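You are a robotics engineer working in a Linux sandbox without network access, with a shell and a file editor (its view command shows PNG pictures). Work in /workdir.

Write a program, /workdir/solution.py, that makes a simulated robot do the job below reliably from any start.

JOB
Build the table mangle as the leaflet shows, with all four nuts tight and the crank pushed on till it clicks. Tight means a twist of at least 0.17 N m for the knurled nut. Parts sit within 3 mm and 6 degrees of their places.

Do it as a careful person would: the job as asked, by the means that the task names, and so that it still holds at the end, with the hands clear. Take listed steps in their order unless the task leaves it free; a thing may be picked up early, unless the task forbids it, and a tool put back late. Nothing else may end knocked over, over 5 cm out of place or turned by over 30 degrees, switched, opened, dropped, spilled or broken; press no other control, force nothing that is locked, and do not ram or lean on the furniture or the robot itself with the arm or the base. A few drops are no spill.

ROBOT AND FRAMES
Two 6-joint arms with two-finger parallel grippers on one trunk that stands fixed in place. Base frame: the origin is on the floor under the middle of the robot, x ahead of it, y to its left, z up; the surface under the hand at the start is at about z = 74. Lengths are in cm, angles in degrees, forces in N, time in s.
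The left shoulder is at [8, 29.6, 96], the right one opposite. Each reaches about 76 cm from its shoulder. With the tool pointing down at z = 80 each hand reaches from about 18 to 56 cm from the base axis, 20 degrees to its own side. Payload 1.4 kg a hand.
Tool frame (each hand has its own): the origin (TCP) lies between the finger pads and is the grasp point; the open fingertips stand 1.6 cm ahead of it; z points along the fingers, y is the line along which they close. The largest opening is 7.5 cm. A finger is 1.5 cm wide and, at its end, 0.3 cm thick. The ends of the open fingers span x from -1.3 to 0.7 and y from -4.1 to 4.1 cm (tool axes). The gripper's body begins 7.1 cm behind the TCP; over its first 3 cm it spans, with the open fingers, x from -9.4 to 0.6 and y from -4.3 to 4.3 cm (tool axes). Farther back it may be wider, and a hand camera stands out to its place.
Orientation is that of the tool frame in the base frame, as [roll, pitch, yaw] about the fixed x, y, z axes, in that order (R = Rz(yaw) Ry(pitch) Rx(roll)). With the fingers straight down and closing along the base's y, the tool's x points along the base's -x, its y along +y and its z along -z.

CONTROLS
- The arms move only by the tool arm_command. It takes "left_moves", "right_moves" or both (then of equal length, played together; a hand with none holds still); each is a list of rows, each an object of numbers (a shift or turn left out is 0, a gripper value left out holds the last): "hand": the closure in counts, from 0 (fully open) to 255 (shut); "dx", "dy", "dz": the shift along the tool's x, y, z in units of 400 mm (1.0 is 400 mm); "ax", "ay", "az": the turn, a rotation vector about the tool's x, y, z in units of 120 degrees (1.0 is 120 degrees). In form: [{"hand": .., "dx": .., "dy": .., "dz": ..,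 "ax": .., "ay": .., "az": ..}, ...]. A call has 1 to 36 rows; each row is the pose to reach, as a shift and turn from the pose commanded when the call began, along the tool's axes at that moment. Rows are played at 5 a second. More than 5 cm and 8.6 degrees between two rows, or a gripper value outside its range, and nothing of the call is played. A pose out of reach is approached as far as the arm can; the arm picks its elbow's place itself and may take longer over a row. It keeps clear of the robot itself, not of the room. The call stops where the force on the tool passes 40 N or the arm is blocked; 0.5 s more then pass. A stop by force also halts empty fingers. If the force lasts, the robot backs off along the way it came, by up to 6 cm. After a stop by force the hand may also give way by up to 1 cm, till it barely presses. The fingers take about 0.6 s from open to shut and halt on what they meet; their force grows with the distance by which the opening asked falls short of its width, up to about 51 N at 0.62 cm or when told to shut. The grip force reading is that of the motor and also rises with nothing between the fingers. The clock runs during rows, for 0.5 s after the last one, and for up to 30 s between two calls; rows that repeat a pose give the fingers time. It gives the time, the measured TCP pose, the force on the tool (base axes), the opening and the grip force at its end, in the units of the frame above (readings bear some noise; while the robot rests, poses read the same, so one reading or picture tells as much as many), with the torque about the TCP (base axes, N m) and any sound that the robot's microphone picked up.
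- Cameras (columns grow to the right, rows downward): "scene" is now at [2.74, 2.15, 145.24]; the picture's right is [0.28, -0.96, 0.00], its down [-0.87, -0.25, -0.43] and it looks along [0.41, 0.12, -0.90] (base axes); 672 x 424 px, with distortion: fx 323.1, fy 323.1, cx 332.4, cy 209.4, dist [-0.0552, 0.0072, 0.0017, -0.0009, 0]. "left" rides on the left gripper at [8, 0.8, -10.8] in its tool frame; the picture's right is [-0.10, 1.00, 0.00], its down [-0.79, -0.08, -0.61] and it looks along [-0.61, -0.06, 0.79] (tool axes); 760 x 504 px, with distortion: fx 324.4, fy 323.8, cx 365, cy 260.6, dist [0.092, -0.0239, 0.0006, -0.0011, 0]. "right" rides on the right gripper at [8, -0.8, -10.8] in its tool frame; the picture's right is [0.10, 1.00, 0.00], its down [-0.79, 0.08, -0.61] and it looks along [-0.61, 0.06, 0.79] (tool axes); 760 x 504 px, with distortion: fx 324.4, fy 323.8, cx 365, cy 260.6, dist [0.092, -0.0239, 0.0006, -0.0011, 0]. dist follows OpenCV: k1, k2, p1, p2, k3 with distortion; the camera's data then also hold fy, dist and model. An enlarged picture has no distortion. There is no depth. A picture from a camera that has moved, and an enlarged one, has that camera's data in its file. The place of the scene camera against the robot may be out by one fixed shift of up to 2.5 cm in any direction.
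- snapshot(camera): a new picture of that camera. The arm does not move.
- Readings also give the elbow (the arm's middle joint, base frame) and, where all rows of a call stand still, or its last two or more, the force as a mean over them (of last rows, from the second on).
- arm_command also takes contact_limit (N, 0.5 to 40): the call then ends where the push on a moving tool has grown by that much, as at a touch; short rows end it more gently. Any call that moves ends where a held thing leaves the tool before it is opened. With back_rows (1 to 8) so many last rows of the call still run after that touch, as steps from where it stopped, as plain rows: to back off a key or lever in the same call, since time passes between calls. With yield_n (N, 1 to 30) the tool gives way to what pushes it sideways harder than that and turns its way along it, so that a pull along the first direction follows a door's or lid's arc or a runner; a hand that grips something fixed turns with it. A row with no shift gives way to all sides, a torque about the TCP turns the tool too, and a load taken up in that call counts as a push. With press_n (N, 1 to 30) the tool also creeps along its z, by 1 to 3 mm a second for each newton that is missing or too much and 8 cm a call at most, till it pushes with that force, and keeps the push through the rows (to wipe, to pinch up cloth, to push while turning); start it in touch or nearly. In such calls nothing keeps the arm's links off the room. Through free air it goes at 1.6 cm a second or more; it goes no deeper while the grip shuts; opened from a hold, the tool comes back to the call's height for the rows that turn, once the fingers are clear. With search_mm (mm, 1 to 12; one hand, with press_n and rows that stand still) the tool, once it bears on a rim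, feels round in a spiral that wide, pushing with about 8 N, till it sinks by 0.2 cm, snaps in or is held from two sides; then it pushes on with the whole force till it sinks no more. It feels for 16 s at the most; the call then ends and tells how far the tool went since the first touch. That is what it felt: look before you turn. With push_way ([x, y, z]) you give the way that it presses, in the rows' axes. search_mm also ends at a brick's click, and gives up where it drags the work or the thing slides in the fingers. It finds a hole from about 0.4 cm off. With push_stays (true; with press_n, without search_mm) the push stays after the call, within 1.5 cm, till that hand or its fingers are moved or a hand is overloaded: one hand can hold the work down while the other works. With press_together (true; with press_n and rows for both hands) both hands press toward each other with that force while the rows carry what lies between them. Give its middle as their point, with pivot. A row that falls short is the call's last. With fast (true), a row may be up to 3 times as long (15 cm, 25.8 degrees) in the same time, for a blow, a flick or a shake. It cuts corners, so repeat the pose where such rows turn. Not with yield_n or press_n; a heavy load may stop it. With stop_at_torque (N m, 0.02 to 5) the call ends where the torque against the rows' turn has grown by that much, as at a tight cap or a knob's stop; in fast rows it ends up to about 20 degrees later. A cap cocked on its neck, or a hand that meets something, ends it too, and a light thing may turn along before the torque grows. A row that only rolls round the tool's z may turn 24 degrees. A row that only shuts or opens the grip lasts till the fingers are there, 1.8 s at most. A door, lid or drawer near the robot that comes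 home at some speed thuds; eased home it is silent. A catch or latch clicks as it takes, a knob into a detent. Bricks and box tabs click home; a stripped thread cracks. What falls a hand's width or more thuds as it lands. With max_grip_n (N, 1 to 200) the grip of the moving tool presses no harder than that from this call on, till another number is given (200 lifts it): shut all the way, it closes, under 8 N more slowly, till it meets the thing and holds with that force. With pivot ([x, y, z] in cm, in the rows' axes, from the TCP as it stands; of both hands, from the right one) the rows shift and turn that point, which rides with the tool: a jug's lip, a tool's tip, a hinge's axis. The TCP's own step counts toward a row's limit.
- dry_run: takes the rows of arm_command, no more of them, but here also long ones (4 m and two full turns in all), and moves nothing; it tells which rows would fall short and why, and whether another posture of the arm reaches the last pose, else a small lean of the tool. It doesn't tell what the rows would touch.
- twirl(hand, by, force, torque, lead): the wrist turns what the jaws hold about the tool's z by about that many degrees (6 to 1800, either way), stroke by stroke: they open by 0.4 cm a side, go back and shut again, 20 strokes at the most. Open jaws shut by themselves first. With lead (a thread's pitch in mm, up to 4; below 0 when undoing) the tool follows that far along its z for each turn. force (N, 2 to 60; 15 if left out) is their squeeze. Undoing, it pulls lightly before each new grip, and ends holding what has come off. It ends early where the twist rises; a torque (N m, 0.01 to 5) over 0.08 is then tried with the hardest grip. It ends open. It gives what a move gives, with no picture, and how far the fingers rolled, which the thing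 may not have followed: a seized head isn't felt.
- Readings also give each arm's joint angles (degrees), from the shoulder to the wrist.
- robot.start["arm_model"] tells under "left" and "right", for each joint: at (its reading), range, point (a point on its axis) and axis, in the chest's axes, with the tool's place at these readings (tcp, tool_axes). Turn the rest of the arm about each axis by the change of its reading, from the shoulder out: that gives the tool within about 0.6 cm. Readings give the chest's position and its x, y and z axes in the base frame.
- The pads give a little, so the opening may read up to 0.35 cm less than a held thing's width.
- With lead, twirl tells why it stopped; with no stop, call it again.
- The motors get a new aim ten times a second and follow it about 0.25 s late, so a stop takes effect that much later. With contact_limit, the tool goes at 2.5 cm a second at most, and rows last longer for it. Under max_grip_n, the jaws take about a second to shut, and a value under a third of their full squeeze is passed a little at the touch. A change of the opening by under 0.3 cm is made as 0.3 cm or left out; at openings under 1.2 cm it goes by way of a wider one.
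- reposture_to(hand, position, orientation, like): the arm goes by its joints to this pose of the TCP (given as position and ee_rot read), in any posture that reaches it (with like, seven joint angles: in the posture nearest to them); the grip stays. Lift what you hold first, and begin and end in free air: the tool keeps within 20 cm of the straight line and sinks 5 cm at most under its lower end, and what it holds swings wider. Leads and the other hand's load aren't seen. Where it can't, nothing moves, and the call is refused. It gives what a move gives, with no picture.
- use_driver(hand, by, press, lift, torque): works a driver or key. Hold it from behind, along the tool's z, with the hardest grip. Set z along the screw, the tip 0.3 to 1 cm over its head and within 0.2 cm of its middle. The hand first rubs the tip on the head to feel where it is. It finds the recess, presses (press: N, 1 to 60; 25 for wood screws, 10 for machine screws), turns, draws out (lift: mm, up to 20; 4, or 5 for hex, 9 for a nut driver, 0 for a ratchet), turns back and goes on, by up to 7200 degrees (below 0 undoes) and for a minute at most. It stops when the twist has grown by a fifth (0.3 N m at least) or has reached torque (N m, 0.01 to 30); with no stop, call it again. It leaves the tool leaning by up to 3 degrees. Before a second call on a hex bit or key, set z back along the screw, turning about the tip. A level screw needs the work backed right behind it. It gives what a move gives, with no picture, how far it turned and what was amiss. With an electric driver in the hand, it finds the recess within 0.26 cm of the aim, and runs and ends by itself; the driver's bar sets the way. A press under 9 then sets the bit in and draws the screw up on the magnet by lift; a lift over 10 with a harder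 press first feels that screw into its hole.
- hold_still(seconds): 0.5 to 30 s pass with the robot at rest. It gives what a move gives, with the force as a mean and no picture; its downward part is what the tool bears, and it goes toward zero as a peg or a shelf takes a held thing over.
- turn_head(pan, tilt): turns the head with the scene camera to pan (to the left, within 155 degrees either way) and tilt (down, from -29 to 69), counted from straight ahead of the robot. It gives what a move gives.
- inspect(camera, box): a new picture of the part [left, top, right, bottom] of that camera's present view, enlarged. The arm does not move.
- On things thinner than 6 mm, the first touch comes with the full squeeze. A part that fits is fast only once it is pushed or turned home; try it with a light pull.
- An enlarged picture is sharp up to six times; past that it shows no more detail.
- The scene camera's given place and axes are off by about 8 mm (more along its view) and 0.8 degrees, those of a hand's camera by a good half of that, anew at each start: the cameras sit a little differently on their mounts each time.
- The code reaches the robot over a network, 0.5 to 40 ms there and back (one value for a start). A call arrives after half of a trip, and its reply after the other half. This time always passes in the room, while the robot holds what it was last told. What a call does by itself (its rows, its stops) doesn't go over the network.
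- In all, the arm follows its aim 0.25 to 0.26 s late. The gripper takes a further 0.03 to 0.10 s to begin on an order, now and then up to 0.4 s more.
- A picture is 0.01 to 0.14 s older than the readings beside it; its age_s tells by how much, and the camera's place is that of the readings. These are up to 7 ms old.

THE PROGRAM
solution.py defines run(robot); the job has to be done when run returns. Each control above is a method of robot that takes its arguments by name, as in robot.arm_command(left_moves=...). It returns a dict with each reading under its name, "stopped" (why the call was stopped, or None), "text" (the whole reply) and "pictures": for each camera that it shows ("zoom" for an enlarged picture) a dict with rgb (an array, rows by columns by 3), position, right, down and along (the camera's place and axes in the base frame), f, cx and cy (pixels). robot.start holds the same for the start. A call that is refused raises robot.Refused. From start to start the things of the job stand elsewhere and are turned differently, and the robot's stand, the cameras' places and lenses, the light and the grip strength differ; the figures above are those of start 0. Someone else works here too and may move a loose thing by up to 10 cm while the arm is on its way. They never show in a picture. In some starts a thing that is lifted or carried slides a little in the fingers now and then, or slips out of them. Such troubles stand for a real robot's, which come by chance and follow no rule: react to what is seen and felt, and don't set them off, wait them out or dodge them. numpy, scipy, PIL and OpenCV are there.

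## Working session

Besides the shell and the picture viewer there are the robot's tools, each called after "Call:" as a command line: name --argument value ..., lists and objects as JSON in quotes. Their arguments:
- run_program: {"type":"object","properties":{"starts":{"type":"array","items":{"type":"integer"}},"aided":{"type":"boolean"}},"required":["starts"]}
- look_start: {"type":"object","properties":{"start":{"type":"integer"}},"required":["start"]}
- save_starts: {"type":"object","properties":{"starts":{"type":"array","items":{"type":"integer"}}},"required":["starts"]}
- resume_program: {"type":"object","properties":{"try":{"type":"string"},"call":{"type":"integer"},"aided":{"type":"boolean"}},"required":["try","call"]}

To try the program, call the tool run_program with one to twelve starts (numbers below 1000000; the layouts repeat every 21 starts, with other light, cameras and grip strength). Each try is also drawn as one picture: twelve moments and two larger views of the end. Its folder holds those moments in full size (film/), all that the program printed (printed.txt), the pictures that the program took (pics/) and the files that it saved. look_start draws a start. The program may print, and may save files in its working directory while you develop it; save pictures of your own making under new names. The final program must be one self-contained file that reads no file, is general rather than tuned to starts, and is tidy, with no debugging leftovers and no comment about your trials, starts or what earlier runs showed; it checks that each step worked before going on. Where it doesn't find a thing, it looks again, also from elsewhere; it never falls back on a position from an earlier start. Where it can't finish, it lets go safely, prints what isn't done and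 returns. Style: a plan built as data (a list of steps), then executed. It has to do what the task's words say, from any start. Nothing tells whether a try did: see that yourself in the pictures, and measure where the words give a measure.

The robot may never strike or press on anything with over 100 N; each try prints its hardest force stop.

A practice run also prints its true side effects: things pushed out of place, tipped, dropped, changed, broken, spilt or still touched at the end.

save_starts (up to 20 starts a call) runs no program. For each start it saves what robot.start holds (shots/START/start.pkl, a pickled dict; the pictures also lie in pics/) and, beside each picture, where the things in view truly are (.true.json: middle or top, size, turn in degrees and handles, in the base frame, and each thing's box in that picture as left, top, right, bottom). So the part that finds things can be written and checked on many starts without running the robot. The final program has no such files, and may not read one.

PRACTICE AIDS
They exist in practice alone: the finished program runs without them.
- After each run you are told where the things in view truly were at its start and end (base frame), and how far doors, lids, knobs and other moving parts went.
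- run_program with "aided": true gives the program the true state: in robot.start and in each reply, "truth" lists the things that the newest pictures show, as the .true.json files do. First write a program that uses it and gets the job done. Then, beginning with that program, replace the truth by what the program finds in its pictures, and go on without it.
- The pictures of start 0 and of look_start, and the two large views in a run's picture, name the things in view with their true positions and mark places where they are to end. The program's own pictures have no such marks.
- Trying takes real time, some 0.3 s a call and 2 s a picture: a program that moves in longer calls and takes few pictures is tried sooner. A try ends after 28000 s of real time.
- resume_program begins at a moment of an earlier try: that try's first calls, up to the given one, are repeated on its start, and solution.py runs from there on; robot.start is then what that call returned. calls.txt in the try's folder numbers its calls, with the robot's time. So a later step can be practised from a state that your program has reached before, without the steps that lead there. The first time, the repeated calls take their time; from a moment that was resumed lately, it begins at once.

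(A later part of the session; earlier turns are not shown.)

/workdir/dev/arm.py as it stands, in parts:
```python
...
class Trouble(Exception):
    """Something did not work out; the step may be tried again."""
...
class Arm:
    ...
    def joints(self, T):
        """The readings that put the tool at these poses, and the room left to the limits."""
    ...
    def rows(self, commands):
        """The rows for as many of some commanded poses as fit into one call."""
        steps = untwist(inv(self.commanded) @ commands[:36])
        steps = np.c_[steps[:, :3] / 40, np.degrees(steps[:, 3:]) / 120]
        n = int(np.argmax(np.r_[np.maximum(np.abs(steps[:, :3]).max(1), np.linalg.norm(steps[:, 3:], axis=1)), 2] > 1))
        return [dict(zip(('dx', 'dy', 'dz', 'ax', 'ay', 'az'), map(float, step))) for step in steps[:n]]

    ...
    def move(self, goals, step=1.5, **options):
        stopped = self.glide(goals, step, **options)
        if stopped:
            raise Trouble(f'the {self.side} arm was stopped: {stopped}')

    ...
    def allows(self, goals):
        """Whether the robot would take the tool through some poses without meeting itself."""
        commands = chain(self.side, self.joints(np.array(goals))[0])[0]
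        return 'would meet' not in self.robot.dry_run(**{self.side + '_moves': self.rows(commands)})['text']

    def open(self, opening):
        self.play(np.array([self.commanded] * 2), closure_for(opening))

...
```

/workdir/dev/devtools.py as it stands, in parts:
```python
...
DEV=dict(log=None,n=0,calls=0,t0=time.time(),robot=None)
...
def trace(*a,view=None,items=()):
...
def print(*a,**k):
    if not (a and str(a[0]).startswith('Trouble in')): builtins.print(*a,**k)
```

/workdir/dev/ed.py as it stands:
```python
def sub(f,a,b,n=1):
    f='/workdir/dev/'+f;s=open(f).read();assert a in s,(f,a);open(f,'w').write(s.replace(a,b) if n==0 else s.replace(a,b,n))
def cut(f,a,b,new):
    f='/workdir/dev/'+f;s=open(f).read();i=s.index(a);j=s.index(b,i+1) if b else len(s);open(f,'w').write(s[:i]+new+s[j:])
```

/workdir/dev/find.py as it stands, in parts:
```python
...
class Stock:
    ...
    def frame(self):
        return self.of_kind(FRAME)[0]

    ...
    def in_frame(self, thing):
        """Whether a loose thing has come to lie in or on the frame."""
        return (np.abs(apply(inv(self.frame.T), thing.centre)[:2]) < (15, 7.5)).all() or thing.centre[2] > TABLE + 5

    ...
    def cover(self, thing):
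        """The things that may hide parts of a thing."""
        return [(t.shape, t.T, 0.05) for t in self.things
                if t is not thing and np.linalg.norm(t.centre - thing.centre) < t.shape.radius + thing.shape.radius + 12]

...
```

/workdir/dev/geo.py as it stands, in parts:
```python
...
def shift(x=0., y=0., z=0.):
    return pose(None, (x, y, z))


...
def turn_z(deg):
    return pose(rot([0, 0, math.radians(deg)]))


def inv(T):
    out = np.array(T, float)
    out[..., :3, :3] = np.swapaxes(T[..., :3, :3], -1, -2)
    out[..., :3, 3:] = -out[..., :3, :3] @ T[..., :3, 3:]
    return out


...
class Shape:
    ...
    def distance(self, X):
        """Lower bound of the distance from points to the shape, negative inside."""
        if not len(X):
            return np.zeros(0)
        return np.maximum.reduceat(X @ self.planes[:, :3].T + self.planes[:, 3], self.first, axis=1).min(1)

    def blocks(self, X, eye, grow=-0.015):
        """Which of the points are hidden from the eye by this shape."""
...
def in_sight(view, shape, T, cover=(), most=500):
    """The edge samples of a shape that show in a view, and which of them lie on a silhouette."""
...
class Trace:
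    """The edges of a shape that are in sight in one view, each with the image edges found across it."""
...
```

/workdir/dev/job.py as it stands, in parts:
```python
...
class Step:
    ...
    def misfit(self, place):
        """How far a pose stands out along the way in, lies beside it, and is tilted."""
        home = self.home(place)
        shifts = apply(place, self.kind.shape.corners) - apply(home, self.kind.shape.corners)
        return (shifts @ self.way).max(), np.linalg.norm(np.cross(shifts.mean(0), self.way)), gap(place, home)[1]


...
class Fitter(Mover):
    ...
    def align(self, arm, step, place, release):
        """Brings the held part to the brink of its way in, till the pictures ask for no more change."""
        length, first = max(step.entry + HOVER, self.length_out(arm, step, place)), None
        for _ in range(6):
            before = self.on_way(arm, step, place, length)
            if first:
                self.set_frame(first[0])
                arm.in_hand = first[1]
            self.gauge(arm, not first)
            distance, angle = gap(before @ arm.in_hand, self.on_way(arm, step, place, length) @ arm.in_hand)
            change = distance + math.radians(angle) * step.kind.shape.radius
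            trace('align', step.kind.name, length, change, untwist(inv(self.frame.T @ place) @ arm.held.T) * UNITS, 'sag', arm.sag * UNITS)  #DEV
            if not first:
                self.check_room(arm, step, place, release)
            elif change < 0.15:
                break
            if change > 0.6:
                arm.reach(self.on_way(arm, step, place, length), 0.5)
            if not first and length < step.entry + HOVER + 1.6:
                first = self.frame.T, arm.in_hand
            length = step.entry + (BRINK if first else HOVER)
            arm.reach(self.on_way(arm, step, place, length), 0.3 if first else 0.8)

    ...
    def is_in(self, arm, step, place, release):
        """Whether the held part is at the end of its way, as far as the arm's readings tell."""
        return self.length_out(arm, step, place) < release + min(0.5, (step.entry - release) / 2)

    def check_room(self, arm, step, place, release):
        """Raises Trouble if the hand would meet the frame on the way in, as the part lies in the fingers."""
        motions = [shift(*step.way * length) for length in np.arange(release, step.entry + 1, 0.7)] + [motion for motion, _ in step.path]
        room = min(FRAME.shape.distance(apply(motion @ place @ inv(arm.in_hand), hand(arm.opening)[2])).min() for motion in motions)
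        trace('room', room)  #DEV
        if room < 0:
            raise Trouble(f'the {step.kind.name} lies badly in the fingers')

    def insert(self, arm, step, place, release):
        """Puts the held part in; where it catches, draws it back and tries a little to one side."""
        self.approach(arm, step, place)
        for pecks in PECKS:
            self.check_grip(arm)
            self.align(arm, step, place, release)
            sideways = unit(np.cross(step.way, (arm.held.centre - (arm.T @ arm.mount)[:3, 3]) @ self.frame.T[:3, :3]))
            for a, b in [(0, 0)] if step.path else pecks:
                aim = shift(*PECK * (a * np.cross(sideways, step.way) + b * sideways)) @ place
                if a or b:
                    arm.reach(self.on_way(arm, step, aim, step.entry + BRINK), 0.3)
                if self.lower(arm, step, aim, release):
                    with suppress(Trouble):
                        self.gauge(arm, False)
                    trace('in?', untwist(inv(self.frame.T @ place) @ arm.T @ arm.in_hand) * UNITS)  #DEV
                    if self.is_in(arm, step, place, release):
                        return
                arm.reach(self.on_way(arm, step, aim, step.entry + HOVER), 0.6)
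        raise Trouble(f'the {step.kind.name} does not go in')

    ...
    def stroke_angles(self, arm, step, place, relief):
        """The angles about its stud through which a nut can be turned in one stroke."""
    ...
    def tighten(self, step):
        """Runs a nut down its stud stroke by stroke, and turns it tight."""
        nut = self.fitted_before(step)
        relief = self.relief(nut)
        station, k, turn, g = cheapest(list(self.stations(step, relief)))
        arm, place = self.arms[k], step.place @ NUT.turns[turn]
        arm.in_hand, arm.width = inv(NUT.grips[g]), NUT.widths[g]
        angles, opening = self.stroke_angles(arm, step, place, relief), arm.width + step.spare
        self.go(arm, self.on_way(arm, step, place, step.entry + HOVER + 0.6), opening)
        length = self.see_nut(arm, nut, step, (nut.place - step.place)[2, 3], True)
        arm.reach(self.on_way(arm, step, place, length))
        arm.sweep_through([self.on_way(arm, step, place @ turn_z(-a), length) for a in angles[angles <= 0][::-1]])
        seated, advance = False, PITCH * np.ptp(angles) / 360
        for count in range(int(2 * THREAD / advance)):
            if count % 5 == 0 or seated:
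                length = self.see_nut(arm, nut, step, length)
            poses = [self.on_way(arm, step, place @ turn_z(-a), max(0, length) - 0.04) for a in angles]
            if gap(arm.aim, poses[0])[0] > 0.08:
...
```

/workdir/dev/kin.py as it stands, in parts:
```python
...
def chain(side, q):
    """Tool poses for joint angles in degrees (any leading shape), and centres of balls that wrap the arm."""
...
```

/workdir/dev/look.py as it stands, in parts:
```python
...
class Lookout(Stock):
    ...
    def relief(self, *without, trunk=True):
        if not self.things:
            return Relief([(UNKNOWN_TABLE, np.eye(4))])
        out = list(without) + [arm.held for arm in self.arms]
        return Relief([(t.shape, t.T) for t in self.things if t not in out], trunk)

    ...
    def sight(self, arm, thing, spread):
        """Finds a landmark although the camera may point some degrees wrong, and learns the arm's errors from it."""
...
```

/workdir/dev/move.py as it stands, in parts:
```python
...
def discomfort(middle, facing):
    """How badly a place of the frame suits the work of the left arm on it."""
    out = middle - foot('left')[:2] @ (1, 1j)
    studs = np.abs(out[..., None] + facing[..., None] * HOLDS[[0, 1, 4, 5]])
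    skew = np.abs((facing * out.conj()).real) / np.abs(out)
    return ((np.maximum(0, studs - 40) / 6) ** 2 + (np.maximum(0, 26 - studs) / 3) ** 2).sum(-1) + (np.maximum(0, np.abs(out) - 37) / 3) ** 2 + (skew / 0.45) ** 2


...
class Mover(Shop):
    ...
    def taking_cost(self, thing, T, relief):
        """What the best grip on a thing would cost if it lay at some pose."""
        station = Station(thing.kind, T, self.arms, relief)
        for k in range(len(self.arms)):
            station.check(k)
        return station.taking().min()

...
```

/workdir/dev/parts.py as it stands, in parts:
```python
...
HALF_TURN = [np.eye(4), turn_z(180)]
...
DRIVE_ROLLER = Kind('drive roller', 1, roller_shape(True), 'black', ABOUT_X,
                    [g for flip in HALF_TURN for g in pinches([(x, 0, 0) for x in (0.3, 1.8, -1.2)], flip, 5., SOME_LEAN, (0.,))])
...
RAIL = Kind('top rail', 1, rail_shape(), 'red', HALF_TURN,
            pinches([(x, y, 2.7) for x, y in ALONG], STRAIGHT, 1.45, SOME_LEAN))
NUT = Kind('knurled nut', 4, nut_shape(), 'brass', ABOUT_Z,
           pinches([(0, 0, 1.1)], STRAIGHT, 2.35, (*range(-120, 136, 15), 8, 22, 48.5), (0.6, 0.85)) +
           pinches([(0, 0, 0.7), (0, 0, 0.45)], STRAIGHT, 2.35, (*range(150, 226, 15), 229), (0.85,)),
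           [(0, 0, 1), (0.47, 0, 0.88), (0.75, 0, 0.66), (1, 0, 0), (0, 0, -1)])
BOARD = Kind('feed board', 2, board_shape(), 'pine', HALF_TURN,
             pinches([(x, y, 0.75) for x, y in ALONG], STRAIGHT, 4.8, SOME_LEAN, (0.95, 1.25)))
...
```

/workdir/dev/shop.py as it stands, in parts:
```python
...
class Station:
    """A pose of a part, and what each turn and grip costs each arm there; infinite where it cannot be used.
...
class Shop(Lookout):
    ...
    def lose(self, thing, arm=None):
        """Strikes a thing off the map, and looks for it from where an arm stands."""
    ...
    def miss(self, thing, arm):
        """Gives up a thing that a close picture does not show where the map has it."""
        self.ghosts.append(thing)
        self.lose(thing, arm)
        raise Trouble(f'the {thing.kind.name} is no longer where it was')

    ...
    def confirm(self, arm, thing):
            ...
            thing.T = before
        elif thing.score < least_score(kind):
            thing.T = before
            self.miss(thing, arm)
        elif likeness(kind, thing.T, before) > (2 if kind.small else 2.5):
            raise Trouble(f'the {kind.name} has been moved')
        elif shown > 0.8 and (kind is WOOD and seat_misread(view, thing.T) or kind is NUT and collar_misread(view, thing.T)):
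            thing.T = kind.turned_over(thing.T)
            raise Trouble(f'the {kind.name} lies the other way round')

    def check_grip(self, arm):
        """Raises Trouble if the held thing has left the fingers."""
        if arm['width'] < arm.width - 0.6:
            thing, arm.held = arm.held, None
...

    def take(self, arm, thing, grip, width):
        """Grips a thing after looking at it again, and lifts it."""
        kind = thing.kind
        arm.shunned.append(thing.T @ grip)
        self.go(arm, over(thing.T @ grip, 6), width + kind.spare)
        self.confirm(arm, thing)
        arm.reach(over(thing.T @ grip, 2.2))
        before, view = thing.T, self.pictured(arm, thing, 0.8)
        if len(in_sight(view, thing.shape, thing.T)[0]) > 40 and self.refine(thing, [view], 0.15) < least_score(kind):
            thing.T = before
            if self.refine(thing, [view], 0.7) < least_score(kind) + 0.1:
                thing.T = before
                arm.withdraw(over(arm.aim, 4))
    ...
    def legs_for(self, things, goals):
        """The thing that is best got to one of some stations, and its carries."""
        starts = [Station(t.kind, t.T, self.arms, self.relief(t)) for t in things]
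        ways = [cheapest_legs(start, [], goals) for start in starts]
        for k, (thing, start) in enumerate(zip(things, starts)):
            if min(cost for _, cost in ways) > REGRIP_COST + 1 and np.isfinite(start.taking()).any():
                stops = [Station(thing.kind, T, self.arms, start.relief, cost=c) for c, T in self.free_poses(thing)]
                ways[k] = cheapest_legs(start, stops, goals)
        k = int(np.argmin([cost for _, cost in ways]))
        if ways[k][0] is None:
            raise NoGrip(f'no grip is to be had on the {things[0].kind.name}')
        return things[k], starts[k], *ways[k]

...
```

```bash
cd /workdir/dev; sed -n 1,345p arm.py
```

```text
from space import *
from functools import lru_cache, reduce
from scipy.optimize import least_squares

# ---------------------------------------------------------------- driving an arm

JOINT_PACE = np.array([1.5, 1.5, 1.5, 2.5, 3., 5.])
JOINT_SPREAD = np.array([12., 18, 20, 25, 20, 30])
JOINT_STIFFNESS = np.array([320., 320, 320, 15, 15, 10])
# The errors of the left arm: joint offsets, sag of four joints, shift and turn of the tool, shift and turn of the foot.
# The offsets of the wrist's three joints come with a move of the foot that keeps the fingertips near their readings.
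ERROR_MEAN = np.array([0.05, 0.47, 0.13, 0, 0, 0, 0.38, 0.27, 0.69, -0.52, 0.04, 0, -0.11, -0.07, -0.11, 0, 0.23, 0.11, 0, 0, -0.72, -0.06])
ERROR_SPREAD = np.r_[[0.08] * 3, 2.4, 1.7, 2.1, [0.15] * 4, [0.06] * 3, 0.15, 0.15, 0.3, [0.06] * 6]
ERROR_COUPLING = np.c_[np.zeros((3, 16)), [(0.39, -0.01, -0.07, 0.01, -0.01, 0), (-0.02, -0.13, -0.02, -0.04, -0.03, -0.25),
                                           (0, 0.07, 0, 0, 0, -0.02)]]
CUT_SHORT = 'it would meet the robot itself'
ERROR_SIGNS = {side: np.r_[[1] * 10, [1, sign, 1, sign, 1, sign] * 2] for side, sign in SIDES.items()}


class Trouble(Exception):
    """Something did not work out; the step may be tried again."""


class NoGrip(Trouble):
    """A thing lies where no hand can take it."""


class Astray(Trouble):
    """The frame does not stand where the map has it."""


def reading_pose(reply, side):
    R = Rotation.from_euler('xyz', reply[side + '_ee_rot'], degrees=True).as_matrix()
    return pose(R, reply[side + '_position'])


HAND_EXTRAS = Shape([box(-10, -7.3, -1.5, 1.5, -11.5, -8.6), box(-4.4, 8, -0.9, 0.9, -12.6, -11.2),
                     box(-1.15, 1.15, -2.1, 2.1, -1.15, 1.15).moved(shift(8.8, 0, -11.8) @ turn_y(-37.7)),
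                     cone(2, (-4.4, 0), 2.8, 2.8, -14, -8.6, n=12)])


@lru_cache(None)
def _hand(tenths):
    solids = fingers(tenths / 10)
    whole = Shape(solids, spacing=0.12)
    sharp = (whole.points[:, 2] > -5) & (whole.points[:, [0, 2]].max(1) > -3)
    rest = np.vstack([skin(solids[-1:] + HAND_EXTRAS.solids, 1.4), HAND_EXTRAS.solids[2].corners])
    return Shape(solids, layout=tuple(a[sharp] for a in whole.layout), doubt=0.04), finger_skin(tenths / 10), rest


def hand(opening):
    """The hand's shape, and points on its fingers and on the rest of it."""
    return _hand(int(round(opening * 10)))


class Arm:
    """One arm with its camera. Poses are true ones: the readings corrected by the arm's fitted errors."""

    def __init__(self, robot, side):
        self.robot, self.side, self.reply = robot, side, robot.start
        self.commanded = self.measured = reading_pose(self.reply, side)
        self.camera = robot.start['pictures'][side]
        self.given_mount = self.mount = inv(self.measured) @ View(self.camera).T
        self.errors, self.sag = ERROR_MEAN * ERROR_SIGNS[side], np.zeros(6)
        self.held = self.grip = self.width = self.in_hand = self.destination = self.other = self.tint = None
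        self.rng, self.shunned, self.clicked = np.random.default_rng(0), [], False

    def __getitem__(self, name):
        return self.reply[f'{self.side}_{name}']

    @property
    def q(self):
        return solve_joints(self.side, self.measured)[0]

    @property
    def T(self):
        return self.pose(self.q)

    @property
    def aim(self):
        """Where the tool has been told to be."""
        return self.pose(solve_joints(self.side, self.commanded)[0])

    @property
    def opening(self):
        return min(FULL_OPENING, max(0., self['width']))

    def slack(self, q, errors):
        """How far the joints truly stand from their readings."""
        fore, wrist = np.radians(q[..., 1] + q[..., 2]), np.radians(q[..., 1:4].sum(-1))
        hand_out, swing = np.sin(wrist) * np.sin(np.radians(q[..., 4])), np.cos(wrist) * np.cos(np.radians(q[..., 4]))
        none = 0 * fore
        loads = np.stack([none, np.sin(np.radians(q[..., 1])), np.sin(fore), hand_out, swing, none], -1)
        return errors[:6] + loads * np.r_[0, errors[6:10], 0]

    def ends(self, errors):
        """How the whole arm is moved at its foot, and the tool at its end."""
        tool_move, foot_move = (twist(np.r_[e[:3], np.radians(e[3:])]) for e in (errors[10:16], errors[16:]))
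        return shift(*foot(self.side)) @ foot_move @ shift(*-foot(self.side)), tool_move

    def pose(self, q, errors=None):
        e = self.errors if errors is None else errors
        foot_move, tool_move = self.ends(e)
        return foot_move @ chain(self.side, q + self.slack(q, e))[0] @ tool_move

    def joints(self, T):
        """The readings that put the tool at these poses, and the room left to the limits."""
        e, (foot_move, tool_move) = self.errors, self.ends(self.errors)
        true, room = solve_joints(self.side, inv(foot_move) @ T @ inv(tool_move))
        q = true - self.slack(true - self.slack(true, e), e)
        bend = np.radians(q[..., 2]) - math.atan2(6, 24.5)
        stretch = np.where(true[..., 2] > 13.8, np.degrees(bend) / 2.5, room)
        return q, np.minimum(np.minimum(q - RANGES[:, 0], RANGES[:, 1] - q).min(-1), stretch)

    def free(self, q, relief, opening, margin=0., load=None, shy=True):
        """Whether the arm, with a load given by points in the tool's frame, is clear at these joint angles."""
        T, balls = self.pose(q), chain(self.side, q)[1]
        _, finger_points, body_points = hand(opening)
        ok = (relief.clear(apply(T, finger_points), 0.1 + margin) & relief.clear(balls, 4.2 + min(margin, 1.)) &
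              relief.clear(apply(T, body_points), 0.35 + margin + min(margin, 0.25), 0.3 + margin) &
              (np.minimum(q - RANGES[:, 0], RANGES[:, 1] - q).min(-1) > 1.5))
        if load is not None:
            ok &= relief.clear(apply(T, load), max(0.2, margin), margin)
        if shy:
            mine = np.concatenate([balls, apply(T, HAND_BALLS)], -2)
            ok &= np.linalg.norm(mine[..., None, :] - self.other.balls(), axis=-1).min((-1, -2)) > 11 + margin
        return ok

    def shuns(self, T):
        """How often the arm has failed near each of some poses."""
        return sum(np.linalg.norm((T - U)[..., :3, :] * (7, 7, 7, 1), axis=(-1, -2)) < 4 for U in self.shunned)

    def balls(self):
        T, balls = chain(self.side, self.q)
        return np.vstack([balls, apply(T, HAND_BALLS)])

    def bulk(self, spare):
        """The arm and its hand as things that may be in a camera's way."""
        T, balls = chain(self.side, self.q)
        joints = [foot(self.side), balls[0], balls[5], balls[1], balls[2], apply(T, (-4.4, 0, -12))]
        links = [tube(a - 2 * unit(b - a), b + 2 * unit(b - a), 3.2) for a, b in [*zip(joints, joints[1:]), (balls[2], balls[4])]]
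        return [(Shape(links), np.eye(4), spare), (hand(self.opening)[0], self.T, 0.15), (HAND_EXTRAS, self.T, 0.15)]

    def take_reply(self, reply):
        for arm in (self, self.other):
            arm.reply, arm.measured = reply, reading_pose(reply, arm.side)
            arm.clicked |= 'snap' in reply['text'] or 'click' in reply['text']
        return reply

    def rows(self, commands):
        """The rows for as many of some commanded poses as fit into one call."""
        steps = untwist(inv(self.commanded) @ commands[:36])
        steps = np.c_[steps[:, :3] / 40, np.degrees(steps[:, 3:]) / 120]
        n = int(np.argmax(np.r_[np.maximum(np.abs(steps[:, :3]).max(1), np.linalg.norm(steps[:, 3:], axis=1)), 2] > 1))
        return [dict(zip(('dx', 'dy', 'dz', 'ax', 'ay', 'az'), map(float, step))) for step in steps[:n]]

    def play(self, commands, closure=None, **options):
        """Plays commanded poses as rows. Returns why the arm stopped, or None."""
        while len(commands):
            rows = self.rows(commands)
            if closure is not None:
                rows[0]['hand'] = closure
            reply = self.take_reply(self.robot.arm_command(**{self.side + '_moves': rows}, **options))
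            if 'out of reach' in reply['text']:
                self.shunned.append(self.pose(solve_joints(self.side, commands[-1])[0]))
            if reply['stopped'] or 'out of reach' in reply['text']:
                self.commanded = self.measured
                return reply['stopped'] or CUT_SHORT
            self.commanded, commands = commands[len(rows) - 1], commands[len(rows):]
        return None

    def rest(self):
        """Waits till the arm has stopped swaying."""
        for count in range(6):
            before = self.measured
            self.take_reply(self.robot.hold_still(seconds=0.5))
            trace('rest', count, gap(before, self.measured)) if gap(before, self.measured)[0] > 0.08 else 0  #DEV
            if gap(before, self.measured)[0] < 0.08:
                break

    def settle(self):
        """After a move through free air, a command that the arm did not follow has been cut short by the robot."""
        self.rest()
        distance, angle = gap(self.commanded, self.measured)
        if (distance > 0.5 or angle > 2) and (self.held is None or self.held.kind.small):
            self.commanded = self.measured
        self.sag = np.zeros(6)
        self.learn_sag()

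    def glide(self, goals, step=1.5, **options):
        """Straight lines through some poses. Returns why the arm stopped, or None."""
        stops = [self.aim] + list(np.reshape(goals, (-1, 4, 4)))
        q, room = self.joints(np.concatenate([between(a, b, step, 3 * step if step < 2 else 8) for a, b in zip(stops, stops[1:])]))
        if room.min() < 0:
            raise Trouble('a straight move leaves the reach of the arm')
        return self.play(chain(self.side, q)[0], **options)

    def move(self, goals, step=1.5, **options):
        stopped = self.glide(goals, step, **options)
        if stopped:
            raise Trouble(f'the {self.side} arm was stopped: {stopped}')

    def withdraw(self, T, step=1.):
        """Moves straight toward a pose, as far as the arm reaches."""
        way = between(self.aim, T, 0.5)
        count = np.argmin(np.r_[self.joints(way)[1] > 0.5, False])
        if count:
            self.move(way[count - 1], step)

    def sweep_through(self, poses, closure=None, **options):
        """Works the fingers where the tool stands, then plays poses as rows. Returns why the arm stopped, or None."""
        return self.play(np.array([self.commanded, *chain(self.side, self.joints(np.array(poses))[0])[0]]), closure, **options)

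    def reach(self, T, step=1.):
        """A short straight move through free air that allows for the arm's sag."""
        self.move([T @ inv(twist(self.sag))] * 2, step)
        self.rest()
        self.check_arrival()
        self.learn_sag()

    def check_arrival(self):
        """Raises Trouble if the robot has held the tool back from a pose in free air."""
        if gap(self.commanded, self.measured)[0] > (0.7 if self.held is None or self.held.kind.small else 2.5):
            self.shunned.append(self.aim)
            self.commanded = self.measured
            raise Trouble(f'the {self.side} arm does not get where it is sent')

    def feel(self, T, step=0.5, limit=16.):
        """A slow straight move that ends at a touch. Returns whether it went all the way."""
        return not self.glide([T @ inv(twist(self.sag))] * 2, step, contact_limit=limit)

    def strain(self, T, force):
        """How far the joints give, in degrees, when the tool pushes with some force at a pose."""
        q = self.joints(T)[0][..., None, :]
        levers = (chain(self.side, q + np.eye(6) / 2)[0] - chain(self.side, q - np.eye(6) / 2)[0])[..., :3, 3]
        return np.degrees(np.degrees(levers @ force) / 100 / JOINT_STIFFNESS)

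    def push(self, T, *forces):
        """Holds the tool at a pose while it pushes with one force after another. Returns why it stopped, or None."""
        q = self.joints(T)[0]
        stops = [solve_joints(self.side, self.commanded)[0]] + [q + self.strain(T, force) for force in forces]
        rows = np.vstack([line_of(a, b, (0.3, 0.3, 0.3, 2, 2, 2))[1:] for a, b in zip(stops, stops[1:])] + [stops[-1]] * 2)
        return self.play(chain(self.side, rows)[0])

    def learn_sag(self):
        excess = untwist(inv(self.aim) @ self.T) - self.sag
        size = np.linalg.norm(excess[:3]) + 15 * np.linalg.norm(excess[3:])
        self.sag = self.sag + excess * size ** 2 / (size ** 2 + 0.3 ** 2)

    def travel(self, T, relief, opening=None):
        """Goes to a pose round everything on the table."""
        load = None if self.held is None else apply(self.in_hand, self.held.kind.skin)
        if not self.free(solve_joints(self.side, self.commanded)[0], relief, self.opening, 0., load, shy=False):
            self.back_off(relief)
        goal, room = self.joints(T)
        start = solve_joints(self.side, self.commanded)[0]
        closing = [] if opening is None else np.arange(opening, self.opening - 0.5)
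        if len(closing) and all(self.free(start, relief, width, 0.6, shy=False) for width in closing):
            self.open(opening)
        width = self.opening if opening is None else max(opening, self.opening)
        ends = np.array([start, goal])
        for margin in (2., 1.2, 0.6, 0.3, 0.):
            if room > 0 and self.free(ends, relief, width, margin, load)[int(not margin):].all():
                route = find_route(start, goal, lambda q: self.free(q, relief, width, margin, load),
                                   JOINT_PACE, JOINT_SPREAD, self.rng, 150)
                if route:
                    break
        else:
            raise Trouble(f'no free way for the {self.side} arm')
        step, commands = 3.5 if self.held is None else 2.2, []
        for a, b in zip(route, route[1:]):
            fine = chain(self.side, line_of(a, b, 1.))[0]
            steps = np.array([gap(p, q) for p, q in zip(fine, fine[1:])]) / (step, 7.)
            n = max(1, math.ceil(steps.max() * len(steps)))
            commands += list(chain(self.side, np.linspace(a, b, n + 1)[list(range(1, n + 1)) + [n]])[0])
        outset = self.commanded
        stopped = self.play(np.array(commands), None if opening is None else closure_for(opening))
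        if stopped == CUT_SHORT:
            self.retrace([outset] + commands)
        if stopped:
            raise Trouble(f'the {self.side} arm was stopped: {stopped}')
        self.settle()

    def retrace(self, commands):
        """Goes back to the first of some commanded poses, by way of those that the tool has passed."""
        passed = np.argmin([np.dot(gap(command, self.measured), (1, 0.3)) for command in commands])
        way = [self.commanded] + commands[:max(1, passed)][::-1]
        self.play(np.concatenate([between(a, b, 2.2, 7.) for a, b in zip(way, way[1:])]))

    def clearance(self, T):
        """How far the hand is from the robot's body at some poses."""
        _, finger_points, body_points = hand(self.opening)
        return ROBOT_BULK.distance(apply(T, np.vstack([finger_points[::4], body_points]))).min(-1)

    def way_out(self, T, relief):
        """The nearest pose in free air to which the tool may be drawn straight up or back from a pose, or None."""
        load = None if self.held is None else apply(self.in_hand, self.held.kind.skin)
        ways = unit([(0, 0, 1), (0, 0, 1) - T[:3, 2], -T[:3, 2], (0, 0, 1) + unit(foot(self.side) - T[:3, 3])])
        goals = np.array([shift(*way * length) @ T for length in np.arange(0, 14) for way in ways])
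        q, room = self.joints(goals)
        ok = (room > 0) & self.free(q, relief, self.opening, 0.6, load, shy=False) & (self.clearance(goals) > 1.2)
        return None if not ok.any() else T if ok[0] else goals[np.argmax(ok / (1 + self.shuns(goals)))]

    def back_off(self, relief):
        """Draws the tool out of whatever it is close to; where the robot would not let it, after a step aside."""
        self.commanded, T = self.measured, self.T
        asides = np.array([shift(x, y) @ T for radius in (0.8, 2.) for x, y in circle(radius, n=12)])
        points = apply(asides, hand(self.opening)[1])
        merits = self.clearance(asides) - 50 * (points[..., 2] < relief.under(points, 0.1)).mean(1)
        for start in [T, *asides[np.argsort(-merits)[:10]]]:
            goal = self.way_out(start, relief)
            if goal is T:
                return
            if goal is not None and self.joints(start)[1] > 0 and self.allows([start, goal]):
                return self.move([start, goal], 1.)

    def allows(self, goals):
        """Whether the robot would take the tool through some poses without meeting itself."""
        commands = chain(self.side, self.joints(np.array(goals))[0])[0]
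        return 'would meet' not in self.robot.dry_run(**{self.side + '_moves': self.rows(commands)})['text']

    def open(self, opening):
        self.play(np.array([self.commanded] * 2), closure_for(opening))

    def close(self):
        self.play(np.array([self.commanded] * 4), 255, max_grip_n=200)

    def look(self, points=None, spare=1., area=None):
        """An enlarged picture that shows some points or an area of the camera's picture, or else all of it."""
        if points is not None:
            area = picture_box(self.camera, apply(inv(self.T @ self.mount), points), spare)
        area = area or [0, 0, *self.camera['rgb'].shape[1::-1]]
        picture = self.robot.inspect(camera=self.side, box=area)['pictures']['zoom']
        view = View(picture)
        self.measured = view.T @ inv(self.given_mount)
        view.q, view.tool = self.q, self.T
        view.T, view.cover = view.tool @ self.mount, [(hand(self.opening)[0], view.tool, 0.12), (ROBOT_BODY, np.eye(4), 0.2)]
        return view

    def find_mount(self):
        """Fits the camera's place on the hand to the outlines of the fingers."""
        sights = []
        for opening in (2.5, FULL_OPENING):
            self.open(opening)
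            view = self.look(area=[130, 150, 600, 462])
```

```bash
cd /workdir/dev; grep -n "^def \|^class " see.py find.py; grep -n "def slid_lengthwise" -A22 see.py geo.py find.py; grep -n "def seat_misread" -A16 see.py find.py; grep -n "def in_frame" -A8 find.py; cat e14.py build.py; cat u5.py
```

```text
see.py:19:def level(T):
see.py:24:def on_table(place):
see.py:28:def raised(T, height):
see.py:32:def slid_toward(view, shape, T, point, firmness):
see.py:38:def best_fit(views, shape, starts, hold, tolerance, cover=(), keep=6, fine=0.06, anchor=None):
see.py:51:def slid_lengthwise(views, shape, T, cover):
see.py:71:def stitch(wide, pictures, f=880.):
see.py:96:def table_grid(step, lo=(-25, -75), hi=(105, 115)):
see.py:101:def lookup(image, uv):
see.py:106:class Scan:
see.py:264:def true_level(view, things):
see.py:278:def inset(outline, points):
see.py:286:def seat_misread(view, T):
see.py:299:def collar_misread(view, T):
see.py:311:def bore_shows(view, T):
see.py:321:def likeness(kind, A, B):
find.py:12:class Stock:
see.py:51:def slid_lengthwise(views, shape, T, cover):
see.py-52-    """How far a long shape lies from a pose along its own length, to judge by the edges that run across it."""
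see.py-53-    def support(x):
see.py-54-        found = [np.zeros(0)]
see.py-55-        for view in views:
see.py-56-            index, contour = in_sight(view, shape, T @ shift(x), cover, 900)
see.py-57-            across = np.abs(shape.tangents[index, 0]) < 0.7
see.py-58-            t = Trace(view, shape, T @ shift(x), 0.3, (index[across], contour[across]))
see.py-59-            found += [t.support(T @ shift(x), 0.12)] if t.n else []
see.py-60-        return np.concatenate(found)
see.py-61-
see.py-62-    here = support(0)
see.py-63-    trace('ends', len(here), here.sum() / (len(here) + 1e-9))  #DEV
see.py-64-    if len(here) < 12 or here.mean() > 0.3:
see.py-65-        return 0.
see.py-66-    merit, x = max((np.sum(support(x) - 0.45), x) for x in np.arange(-10.5, 10.6, 0.25))
see.py-67-    trace('ends at', merit, x)  #DEV
see.py-68-    return x if merit > 2 else 0.
see.py-69-
see.py-70-
see.py-71-def stitch(wide, pictures, f=880.):
see.py-72-    """One sharp view from enlarged parts of a wide picture, evened out in brightness."""
see.py-73-    views, whole = [View(p) for p in pictures], View(wide)
see.py:286:def seat_misread(view, T):
see.py-287-    """Whether the shading of a wooden bearing shows its round seat on the face that the pose has flat, or the other way."""
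see.py-288-    eye = apply(inv(T), view.T[:3, 3])
see.py-289-    ys, height = np.linspace(-0.62, 0.62, 13), WOOD_HEIGHT * (eye[2] > 0)
see.py-290-    if abs(unit(eye - (0, 0, height))[2]) < 0.45:
see.py-291-        return False
see.py-292-    patch = np.array([[(x, y, height) for x in np.linspace(-0.8, 0.8, 9)] for y in ys])
see.py-293-    light = np.log(sample(view.rgb.sum(2, dtype=np.float32), view.project(apply(T, patch))).mean(1) + 10)
see.py-294-    bend = np.std(light - np.polyval(np.polyfit(ys, light, 1), ys))
see.py-295-    trace('seat', height, bend * 100, light.std() * 100)  #DEV
see.py-296-    return bend < 0.012 and light.std() < 0.06 if height else bend > 0.035
see.py-297-
see.py-298-
see.py-299-def collar_misread(view, T):
see.py-300-    """Whether a nut shows the rim of its collar on the face that the pose has flat, or the other way."""
see.py-301-    eye = apply(inv(T), view.T[:3, 3])
see.py-302-    if abs(unit(eye - NUT.shape.centre)[2]) < 0.5:
46:    def in_frame(self, thing):
47-        """Whether a loose thing has come to lie in or on the frame."""
48-        return (np.abs(apply(inv(self.frame.T), thing.centre)[:2]) < (15, 7.5)).all() or thing.centre[2] > TABLE + 5
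49-
50-    def believable(self, thing):
51-        """Whether a find is good enough.
52-
53-        It has to be better where finds of its kind have come to nothing, and while a thing like it is missing as well."""
54-        count = sum(t.kind is thing.kind and np.linalg.norm(t.centre - thing.centre) < 1 + t.shape.radius for t in self.ghosts)
from devtools import *
_persist=Fitter.persist
def _persist2(self,action,*a,**k):
    if not (a and isinstance(a[0],Step)): return _persist(self,action,*a,**k)
    i=PLAN.index(a[0]);DEV['shop']=self
    if i==0: save_state(self,'map')
    trace('STEP',i,a[0].action,a[0].kind.name)
    try: _persist(self,action,*a,**k)
    except Trouble as e:
        trace('FAILED',i,e);save_state(self,'fail');raise
    save_state(self,str(i))
Fitter.persist=_persist2
run=guarded(run)
import re,sys
MODS='geo kin parts space arm see find look shop move job'.split()
def build(tail=None,final=False):
    imports=[];body=[]
    import os
    for m in [m for m in MODS if os.path.exists(f'/workdir/dev/{m}.py')]+([] if final else ['devtools'])+([tail] if tail else []):
        for l in open(f'/workdir/dev/{m}.py').read().rstrip().split('\n')+['','']:
            if re.match(r'from (%s|devtools) import \*'%'|'.join(MODS),l): continue
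            if re.match(r'(import|from) \w',l):
                if l not in imports: imports.append(l)
                continue
            if final and l.rstrip().endswith('#DEV'): continue
            body.append(l)
    imports.sort(key=lambda l:(l.split()[1].split('.')[0] in('cv2','numpy','scipy'),l.startswith('from'),l))
    doc=open('/workdir/dev/doc.txt').read() if final else ''
    s=doc+'\n'.join(imports)+'\n\n'+'\n'.join(body).rstrip()+'\n'
    s=re.sub(r'\n{4,}','\n\n\n',s)
    compile(s,'solution.py','exec');open('/workdir/solution.py','w').write(s);print(len(s.split('\n')),'lines')
if __name__=='__main__': build(None if sys.argv[1]=='final' else sys.argv[1],sys.argv[1]=='final')
from u1 import *
def draw(shop,drags=(),k=4):
    img=np.full((150*k,110*k,3),255,np.uint8)
    P=lambda X:np.round(np.c_[(X[:,0]+10)*k,(100-X[:,1])*k]).astype(np.int32)
    cv2.polylines(img,[P(shop.outline)],True,(0,0,0))
    for so in ROBOT_BODY.solids: cv2.fillConvexPoly(img,cv2.convexHull(P(so.corners)),(150,150,150))
    for t in sorted(shop.things,key=lambda t:t.kind not in FIXTURES):
        for so in t.shape.solids: cv2.fillConvexPoly(img,cv2.convexHull(P(apply(t.T,so.corners))),(0,0,200) if t.kind is FRAME else (60,120,160) if t.kind in FIXTURES else (0,130,0))
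    for d in drags:
        p=apply(d.poses[-1],np.c_[FOOTPRINT.real,FOOTPRINT.imag,0*FOOTPRINT.real]);cv2.polylines(img,[cv2.convexHull(P(p))],True,(255,0,0))
    return img
if __name__=='__main__':
    import move
    out=[]
    for p in ('046_start35/state_map.pkl','046_start35/state_0.pkl','046_start35/state_5.pkl'):
        shop=st(p);d,th=shop.frame_ways([],[],0.3);print([(int(x.hold),int(np.angle(x.step,deg=True)),2*len(x.poses)-2) for x in d],[x.kind.name for x in th],level(d[-1].poses[-1]) if d else None)
        out.append(draw(shop,d))
    cv2.imwrite('../pics/m.png',np.hstack(out))
```

```bash
cd /workdir/dev; export PYTHONPATH=.:$PYTHONPATH; cat > e_21.py <<'EOF'
from ed import *
sub('geo.py',"self.first, axis=1).min(1)\n\n    def blocks","self.first, axis=-1).min(-1)\n\n    def blocks")
sub('arm.py',"""            if goal is not None and self.joints(start)[1] > 0 and self.allows([start, goal]):
                return self.move([start, goal], 1.)
""","""            way = [goal] if start is T else [start, goal]
            if goal is not None and self.allows(way):
                return self.move(way, 1.)
""")
sub('arm.py',"""        commands = chain(self.side, self.joints(np.array(goals))[0])[0]
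        return 'would meet' not in self.robot.dry_run(**{self.side + '_moves': self.rows(commands)})['text']
""","""        q, room = self.joints(np.array(goals))
        moves = {self.side + '_moves': self.rows(chain(self.side, q)[0])}
        return room.min() > 0 and 'would meet' not in self.robot.dry_run(**moves)['text']
""")
sub('arm.py',"for count in range(6):\n            before","for _ in range(6):\n            before")
sub('arm.py',"trace('rest', count, gap","trace('rest', gap")
sub('move.py',"""    return ((np.maximum(0, studs - 40) / 6) ** 2 + (np.maximum(0, 26 - studs) / 3) ** 2).sum(-1) + (np.maximum(0, np.abs(out) - 37) / 3) ** 2 + (skew / 0.45) ** 2
""","""    stretch = ((np.maximum(0, studs - 40) / 6) ** 2 + (np.maximum(0, 26 - studs) / 3) ** 2).sum(-1)
    # Square to the arm and far out, the wrist does not bend enough to hold the rail over its studs.
    squareness = np.maximum(0, 0.26 * (np.abs(out) - 29) - 26 * skew)
    return stretch + squareness + (np.maximum(0, np.abs(out) - 37) / 3) ** 2 + (skew / 0.45) ** 2
""")
sub('move.py',"""        self.ghosts.append(thing)
        self.lose(thing)
        raise NoGrip""","""        if thing.kind.small or not self.in_frame(thing):
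            self.ghosts.append(thing)
            self.lose(thing)
        raise NoGrip""")
sub('move.py',"station = Station(thing.kind, T, self.arms, relief)\n","station = Station(thing.kind, T, self.arms, relief, spare=self.spare_for(thing))\n")
sub('shop.py',"starts = [Station(t.kind, t.T, self.arms, self.relief(t)) for t in things]","starts = [Station(t.kind, t.T, self.arms, self.relief(t), spare=self.spare_for(t)) for t in things]")
sub('shop.py','''    def take(self, arm, thing, grip, width):
        """Grips a thing after looking at it again, and lifts it."""
        kind = thing.kind
''','''    def spare_for(self, thing):
        """How much wider than a loose thing the fingers open; beside a board on the frame there is little room."""
        return 0.8 if thing.kind is BOARD and self.in_frame(thing) else thing.kind.spare

    def take(self, arm, thing, grip, width):
        """Grips a thing after looking at it again, and lifts it."""
        kind, opening = thing.kind, width + self.spare_for(thing)
''')
s=open('shop.py').read();print(s.count('width + kind.spare'));s=s.replace('width + kind.spare','opening');open('shop.py','w').write(s)
cut('see.py','def slid_lengthwise','    here = support(0)','''def edge_support(views, shape, T, cover, chosen):
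    """How well some views bear out each of the chosen edge samples of a shape that are in sight."""
    found = [np.zeros(0)]
    for view in views:
        index, contour = in_sight(view, shape, T, cover, 900)
        t = Trace(view, shape, T, 0.3, (index[chosen[index]], contour[chosen[index]]))
        found += [t.support(T, 0.12)] if t.n else []
    return np.concatenate(found)


def ends_mistaken(views, T, cover):
    """Whether the drive roller shows its long end where the pose has the short one, or the other way."""
    shape = DRIVE_ROLLER.shape
    here, turned = (np.sum(edge_support(views, shape, U, cover, np.abs(shape.points[:, 0]) > 14.2) - 0.4) for U in T @ HALF_TURN)
    trace('long end', here, turned)  #DEV
    return turned > max(1, here + 6)


def slid_lengthwise(views, shape, T, cover):
    """How far a long shape lies from a pose along its own length, to judge by the edges that run across it."""
    def support(x):
        return edge_support(views, shape, T @ shift(x), cover, np.abs(shape.tangents[:, 0]) < 0.7)

''')
sub('shop.py',"""            raise Trouble(f'the {kind.name} lies the other way round')
""","""            raise Trouble(f'the {kind.name} lies the other way round')
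        elif kind is DRIVE_ROLLER and ends_mistaken([view], thing.T, self.cover(thing)):
            thing.T = thing.T @ turn_z(180)
            raise Trouble('the drive roller points the other way')
""")
sub('job.py',"""                    if self.is_in(arm, step, place, release):
                        return
""","""                    if self.is_in(arm, step, place, release) and not self.is_canted(arm, step):
                        return
""")
sub('job.py','''    def check_room(self''','''    def is_canted(self, arm, step):
        """Whether one end of a held board or rail has stayed on top of its pin."""
        return step.kind in (BOARD, RAIL) and step.misfit(inv(self.frame.T) @ arm.T @ arm.in_hand)[0] > step.entry - 0.2

    def check_room(self''')
sub('job.py',"""        angles, opening = self.stroke_angles(arm, step, place, relief), arm.width + step.spare
""","""        angles, opening = self.stroke_angles(arm, step, place, relief), arm.width + step.spare
        arm.shunned.append(station.T @ NUT.turns[turn] @ NUT.grips[g])
""")
EOF
python3 e_21.py; sed -n 48,90p see.py; grep -n "TIP" kin.py; cat u1.py; grep -n "def dbg_view" -A14 *.py | head -40
cd ..; python3 - <<'EOF'
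import glob,re
for f in sorted(glob.glob('runs/05[345]*/printed.txt')):
    k=None;o=[]
    for l in open(f):
        if 'STEP' in l: k=l.split('STEP')[1].strip()
        if ' in? ' in l and k and ('board' in k or 'rail' in k): o.append(k.split()[0]+l.split('in?')[1].strip())
    print(f[5:18],*o[:5])
EOF
grep -m12 -n " nut 0\.[0-3]" runs/055_start86/printed.txt; grep -n "refine drive" runs/05[45]*/printed.txt | cut -c1-130
```

```text
2
    return edge_score(views, shape, T, fine, cover), T, information


def edge_support(views, shape, T, cover, chosen):
    """How well some views bear out each of the chosen edge samples of a shape that are in sight."""
    found = [np.zeros(0)]
    for view in views:
        index, contour = in_sight(view, shape, T, cover, 900)
        t = Trace(view, shape, T, 0.3, (index[chosen[index]], contour[chosen[index]]))
        found += [t.support(T, 0.12)] if t.n else []
    return np.concatenate(found)


def ends_mistaken(views, T, cover):
    """Whether the drive roller shows its long end where the pose has the short one, or the other way."""
    shape = DRIVE_ROLLER.shape
    here, turned = (np.sum(edge_support(views, shape, U, cover, np.abs(shape.points[:, 0]) > 14.2) - 0.4) for U in T @ HALF_TURN)
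    trace('long end', here, turned)  #DEV
    return turned > max(1, here + 6)


def slid_lengthwise(views, shape, T, cover):
    """How far a long shape lies from a pose along its own length, to judge by the edges that run across it."""
    def support(x):
        return edge_support(views, shape, T @ shift(x), cover, np.abs(shape.tangents[:, 0]) < 0.7)

    here = support(0)
    trace('ends', len(here), here.sum() / (len(here) + 1e-9))  #DEV
    if len(here) < 12 or here.mean() > 0.3:
        return 0.
    merit, x = max((np.sum(support(x) - 0.45), x) for x in np.arange(-10.5, 10.6, 0.25))
    trace('ends at', merit, x)  #DEV
    return x if merit > 2 else 0.


def stitch(wide, pictures, f=880.):
    """One sharp view from enlarged parts of a wide picture, evened out in brightness."""
    views, whole = [View(p) for p in pictures], View(wide)
    lo = np.min([-v.c * f / v.f for v in views], 0)
    size = tuple(int(n) for n in np.max([(v.size - 1 - v.c) * f / v.f for v in views], 0) - lo)
    total, weight = np.zeros(size[::-1] + (3,), np.float32), np.zeros(size[::-1], np.float32)
    glare = np.zeros(size[::-1], bool)
    for v in views:
9:FULL_OPENING, TIP = 7.5, 1.55
import builtins
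from h1 import *
class R: start={}
def st(path):
    shop=load_state(path,R)
    for a in shop.arms: a.reply={a.side+'_width':7.5}
    return shop
def rec(run):
    return pickle.load(open('/workdir/runs/'+run+'/rec.pkl','rb'))
def why(arm,q,relief,opening=7.5,margin=0.):
    T,balls=arm.pose(q),chain(arm.side,q)[1];_,fp,bp=hand(opening)
    def sl(X,r,ab=None): return float((X[...,2]-(r if ab is None else ab)-relief.under(X,r)).min())
    mine=np.concatenate([balls,apply(T,HAND_BALLS)],-2)
    return dict(f=sl(apply(T,fp),.1+margin),b=sl(balls,4.2+min(margin,1)),h=sl(apply(T,bp),.35+margin+min(margin,.25),.3+margin),lim=np.minimum(q-RANGES[:,0],RANGES[:,1]-q).min(),shy=np.linalg.norm(mine[:,None]-arm.other.balls(),axis=-1).min())
devtools.py:86:def dbg_view(run,n):
devtools.py-87-    import glob
devtools.py-88-    d=glob.glob('/workdir/runs/%03d_*'%run)[0];m=pickle.load(open(d+'/dbg/%03d.pkl'%n,'rb'))
devtools.py-89-    js=[(f,json.load(open(f))) for f in sorted(glob.glob(d+'/pics/*_zoom.json'))]
devtools.py-90-    ref=cv2.imread(d+'/dbg/%03d.jpg'%n).astype(float)
devtools.py-91-    c=[(np.abs(cv2.imread(f[:-4]+'png')-ref).mean(),f,j) for f,j in js if abs(j['f']-m['f'])<.6 and abs(j['cx']-m['c'][0])<.6 and abs(j['cy']-m['c'][1])<.6]
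devtools.py-92-    _,f,j=min(c,key=lambda x:x[0]);v=View(dict(j,rgb=cv2.imread(f[:-4]+'png')[...,::-1]),m['T'])
devtools.py-93-    v.tool,v.items,v.width,v.file=m['tool'],m['items'],m['width'],f
devtools.py-94-    if v.tool is not None: v.cover=[(hand(v.width)[0],v.tool,.12)]
devtools.py-95-    return v
devtools.py-96-def truth(robot,*names,fresh=True):
devtools.py-97-    t=robot.snapshot(camera='scene')['truth'] if fresh else robot.truth;F=[x for x in t if x['name']=='mangle frame'][0];c=np.array(F['centre'])-(0,0,10.7)
devtools.py-98-    yaw=F['yaw'] if 'shop' not in DEV or abs(wrap(F['yaw']-level(DEV['shop'].frame.T)[2]))<90 else F['yaw']+180
devtools.py-99-    for x in t:
devtools.py-100-        if any(n in x['name'] for n in names):
053_start102/
053_start64/p
053_start66/p
053_start67/p
053_start72/p
053_start80/p
053_start84/p
054_start101/
054_start105/
054_start55/p
054_start57/p
054_start65/p
054_start79/p
054_start93/p
055_start100/
055_start122/
055_start20/p
055_start70/p
055_start77/p
055_start86/p
055_start90/p
```

```bash
cd /workdir; cat L; ls runs/055_start86 | head -40; ls runs/054_start55 | head; grep -n "def dv" -A14 dev/*.py | head -30; grep -n "TIP" dev/geo.py dev/kin.py dev/parts.py dev/arm.py dev/see.py dev/find.py dev/look.py dev/shop.py
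```

```text
#!/bin/bash
# L run-pattern from to [exclude-regex]
cd /workdir; d=$(ls -d runs/$1|tail -1); awk -v a=${2:-0} -v b=${3:-99999} '{n=substr($1,2)+0; if ($1 ~ /^c[0-9]+$/) on=(n>=a&&n<=b); if(on) print}' $d/log.txt | grep -v -e ' large ' -e ' sight ' | grep -E -v "${4:-XXXX}" | sed 's/-0\.00/0/g; s/0\.00/0/g; s/ 0\./ ./g; s/-0\./-./g; s/\[0\./[./g; s/wooden bearing/wood/; s/brass bearing/brass/; s/knurled nut/nut/; s/sag .*//' | cut -c1-${W:-170}
calls.txt
dbg
film
film.png
log.txt
pics
printed.txt
rec.pkl
solution.py
state_0.pkl
state_1.pkl
state_10.pkl
state_11.pkl
state_12.pkl
state_2.pkl
state_3.pkl
state_4.pkl
state_5.pkl
state_6.pkl
state_7.pkl
state_8.pkl
state_9.pkl
state_fail.pkl
state_map.pkl
calls.txt
dbg
film
film.png
log.txt
pics
printed.txt
rec.pkl
solution.py
state_0.pkl
dev/h1.py:3:def dv(run,n):
dev/h1.py-4-    d='/workdir/runs/'+run;m=pickle.load(open(d+'/dbg/%03d.pkl'%n,'rb'))
dev/h1.py-5-    js=[(f,json.load(open(f))) for f in sorted(glob.glob(d+'/pics/*_zoom.json'))]
dev/h1.py-6-    ref=cv2.imread(d+'/dbg/%03d.jpg'%n).astype(float)
dev/h1.py-7-    c=[(np.abs(cv2.imread(f[:-4]+'png')-ref).mean(),f,j) for f,j in js if abs(j['f']-m['f'])<.6 and abs(j['cx']-m['c'][0])<.6 and abs(j['cy']-m['c'][1])<.6]
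dev/h1.py-8-    _,f,j=min(c,key=lambda x:x[0]);v=View(dict(j,rgb=cv2.imread(f[:-4]+'png')[...,::-1]),m['T'])
dev/h1.py-9-    v.tool,v.items,v.width,v.file=m['tool'],m['items'],m['width'],f
dev/h1.py-10-    if v.tool is not None: v.cover=[(hand(v.width)[0],v.tool,.12)]
dev/h1.py-11-    return v
dev/h1.py-12-if __name__=='__main__':
dev/h1.py-13-  out=[]
dev/h1.py-14-  for run,n in [('037_start33',170),('037_start30',56),('037_start37',28),('037_start33',172),('037_start33',190),('037_start30',52)]:
dev/h1.py-15-    v=dv(run,n);tool_=next(t for t in (pickle.load(open('/workdir/runs/%s/dbg/%03d.pkl'%(run,k),'rb'))['tool'] for k in range(n,0,-1)) if t is not None)
dev/h1.py-16-    S=[box(-10, -7.3, -1.5, 1.5, -11.5, -8.6),box(-2, 7, -0.9, 0.9, -12.6, -11.2),box(6.8, 9.2, -1.8, 1.8, -12, -9.6),cone(2, (-4.4, 0), 2.8, 2.8, -14, -8.6, n=12)]
dev/h1.py-17-    if len(sys.argv)>1: S=eval(sys.argv[1])
dev/kin.py:9:FULL_OPENING, TIP = 7.5, 1.55
dev/shop.py:7:REGRIP_COST, TIPPED_COST, SHUNNED_COST, BLIND_COST = 6., 1.5, 4., 4.
dev/shop.py:61:        base = (cost + kind.costs / 2 + (lean / 25) ** 2 + 8 * roll + TIPPED_COST * (self.tipped > 3))[self.usable]
```

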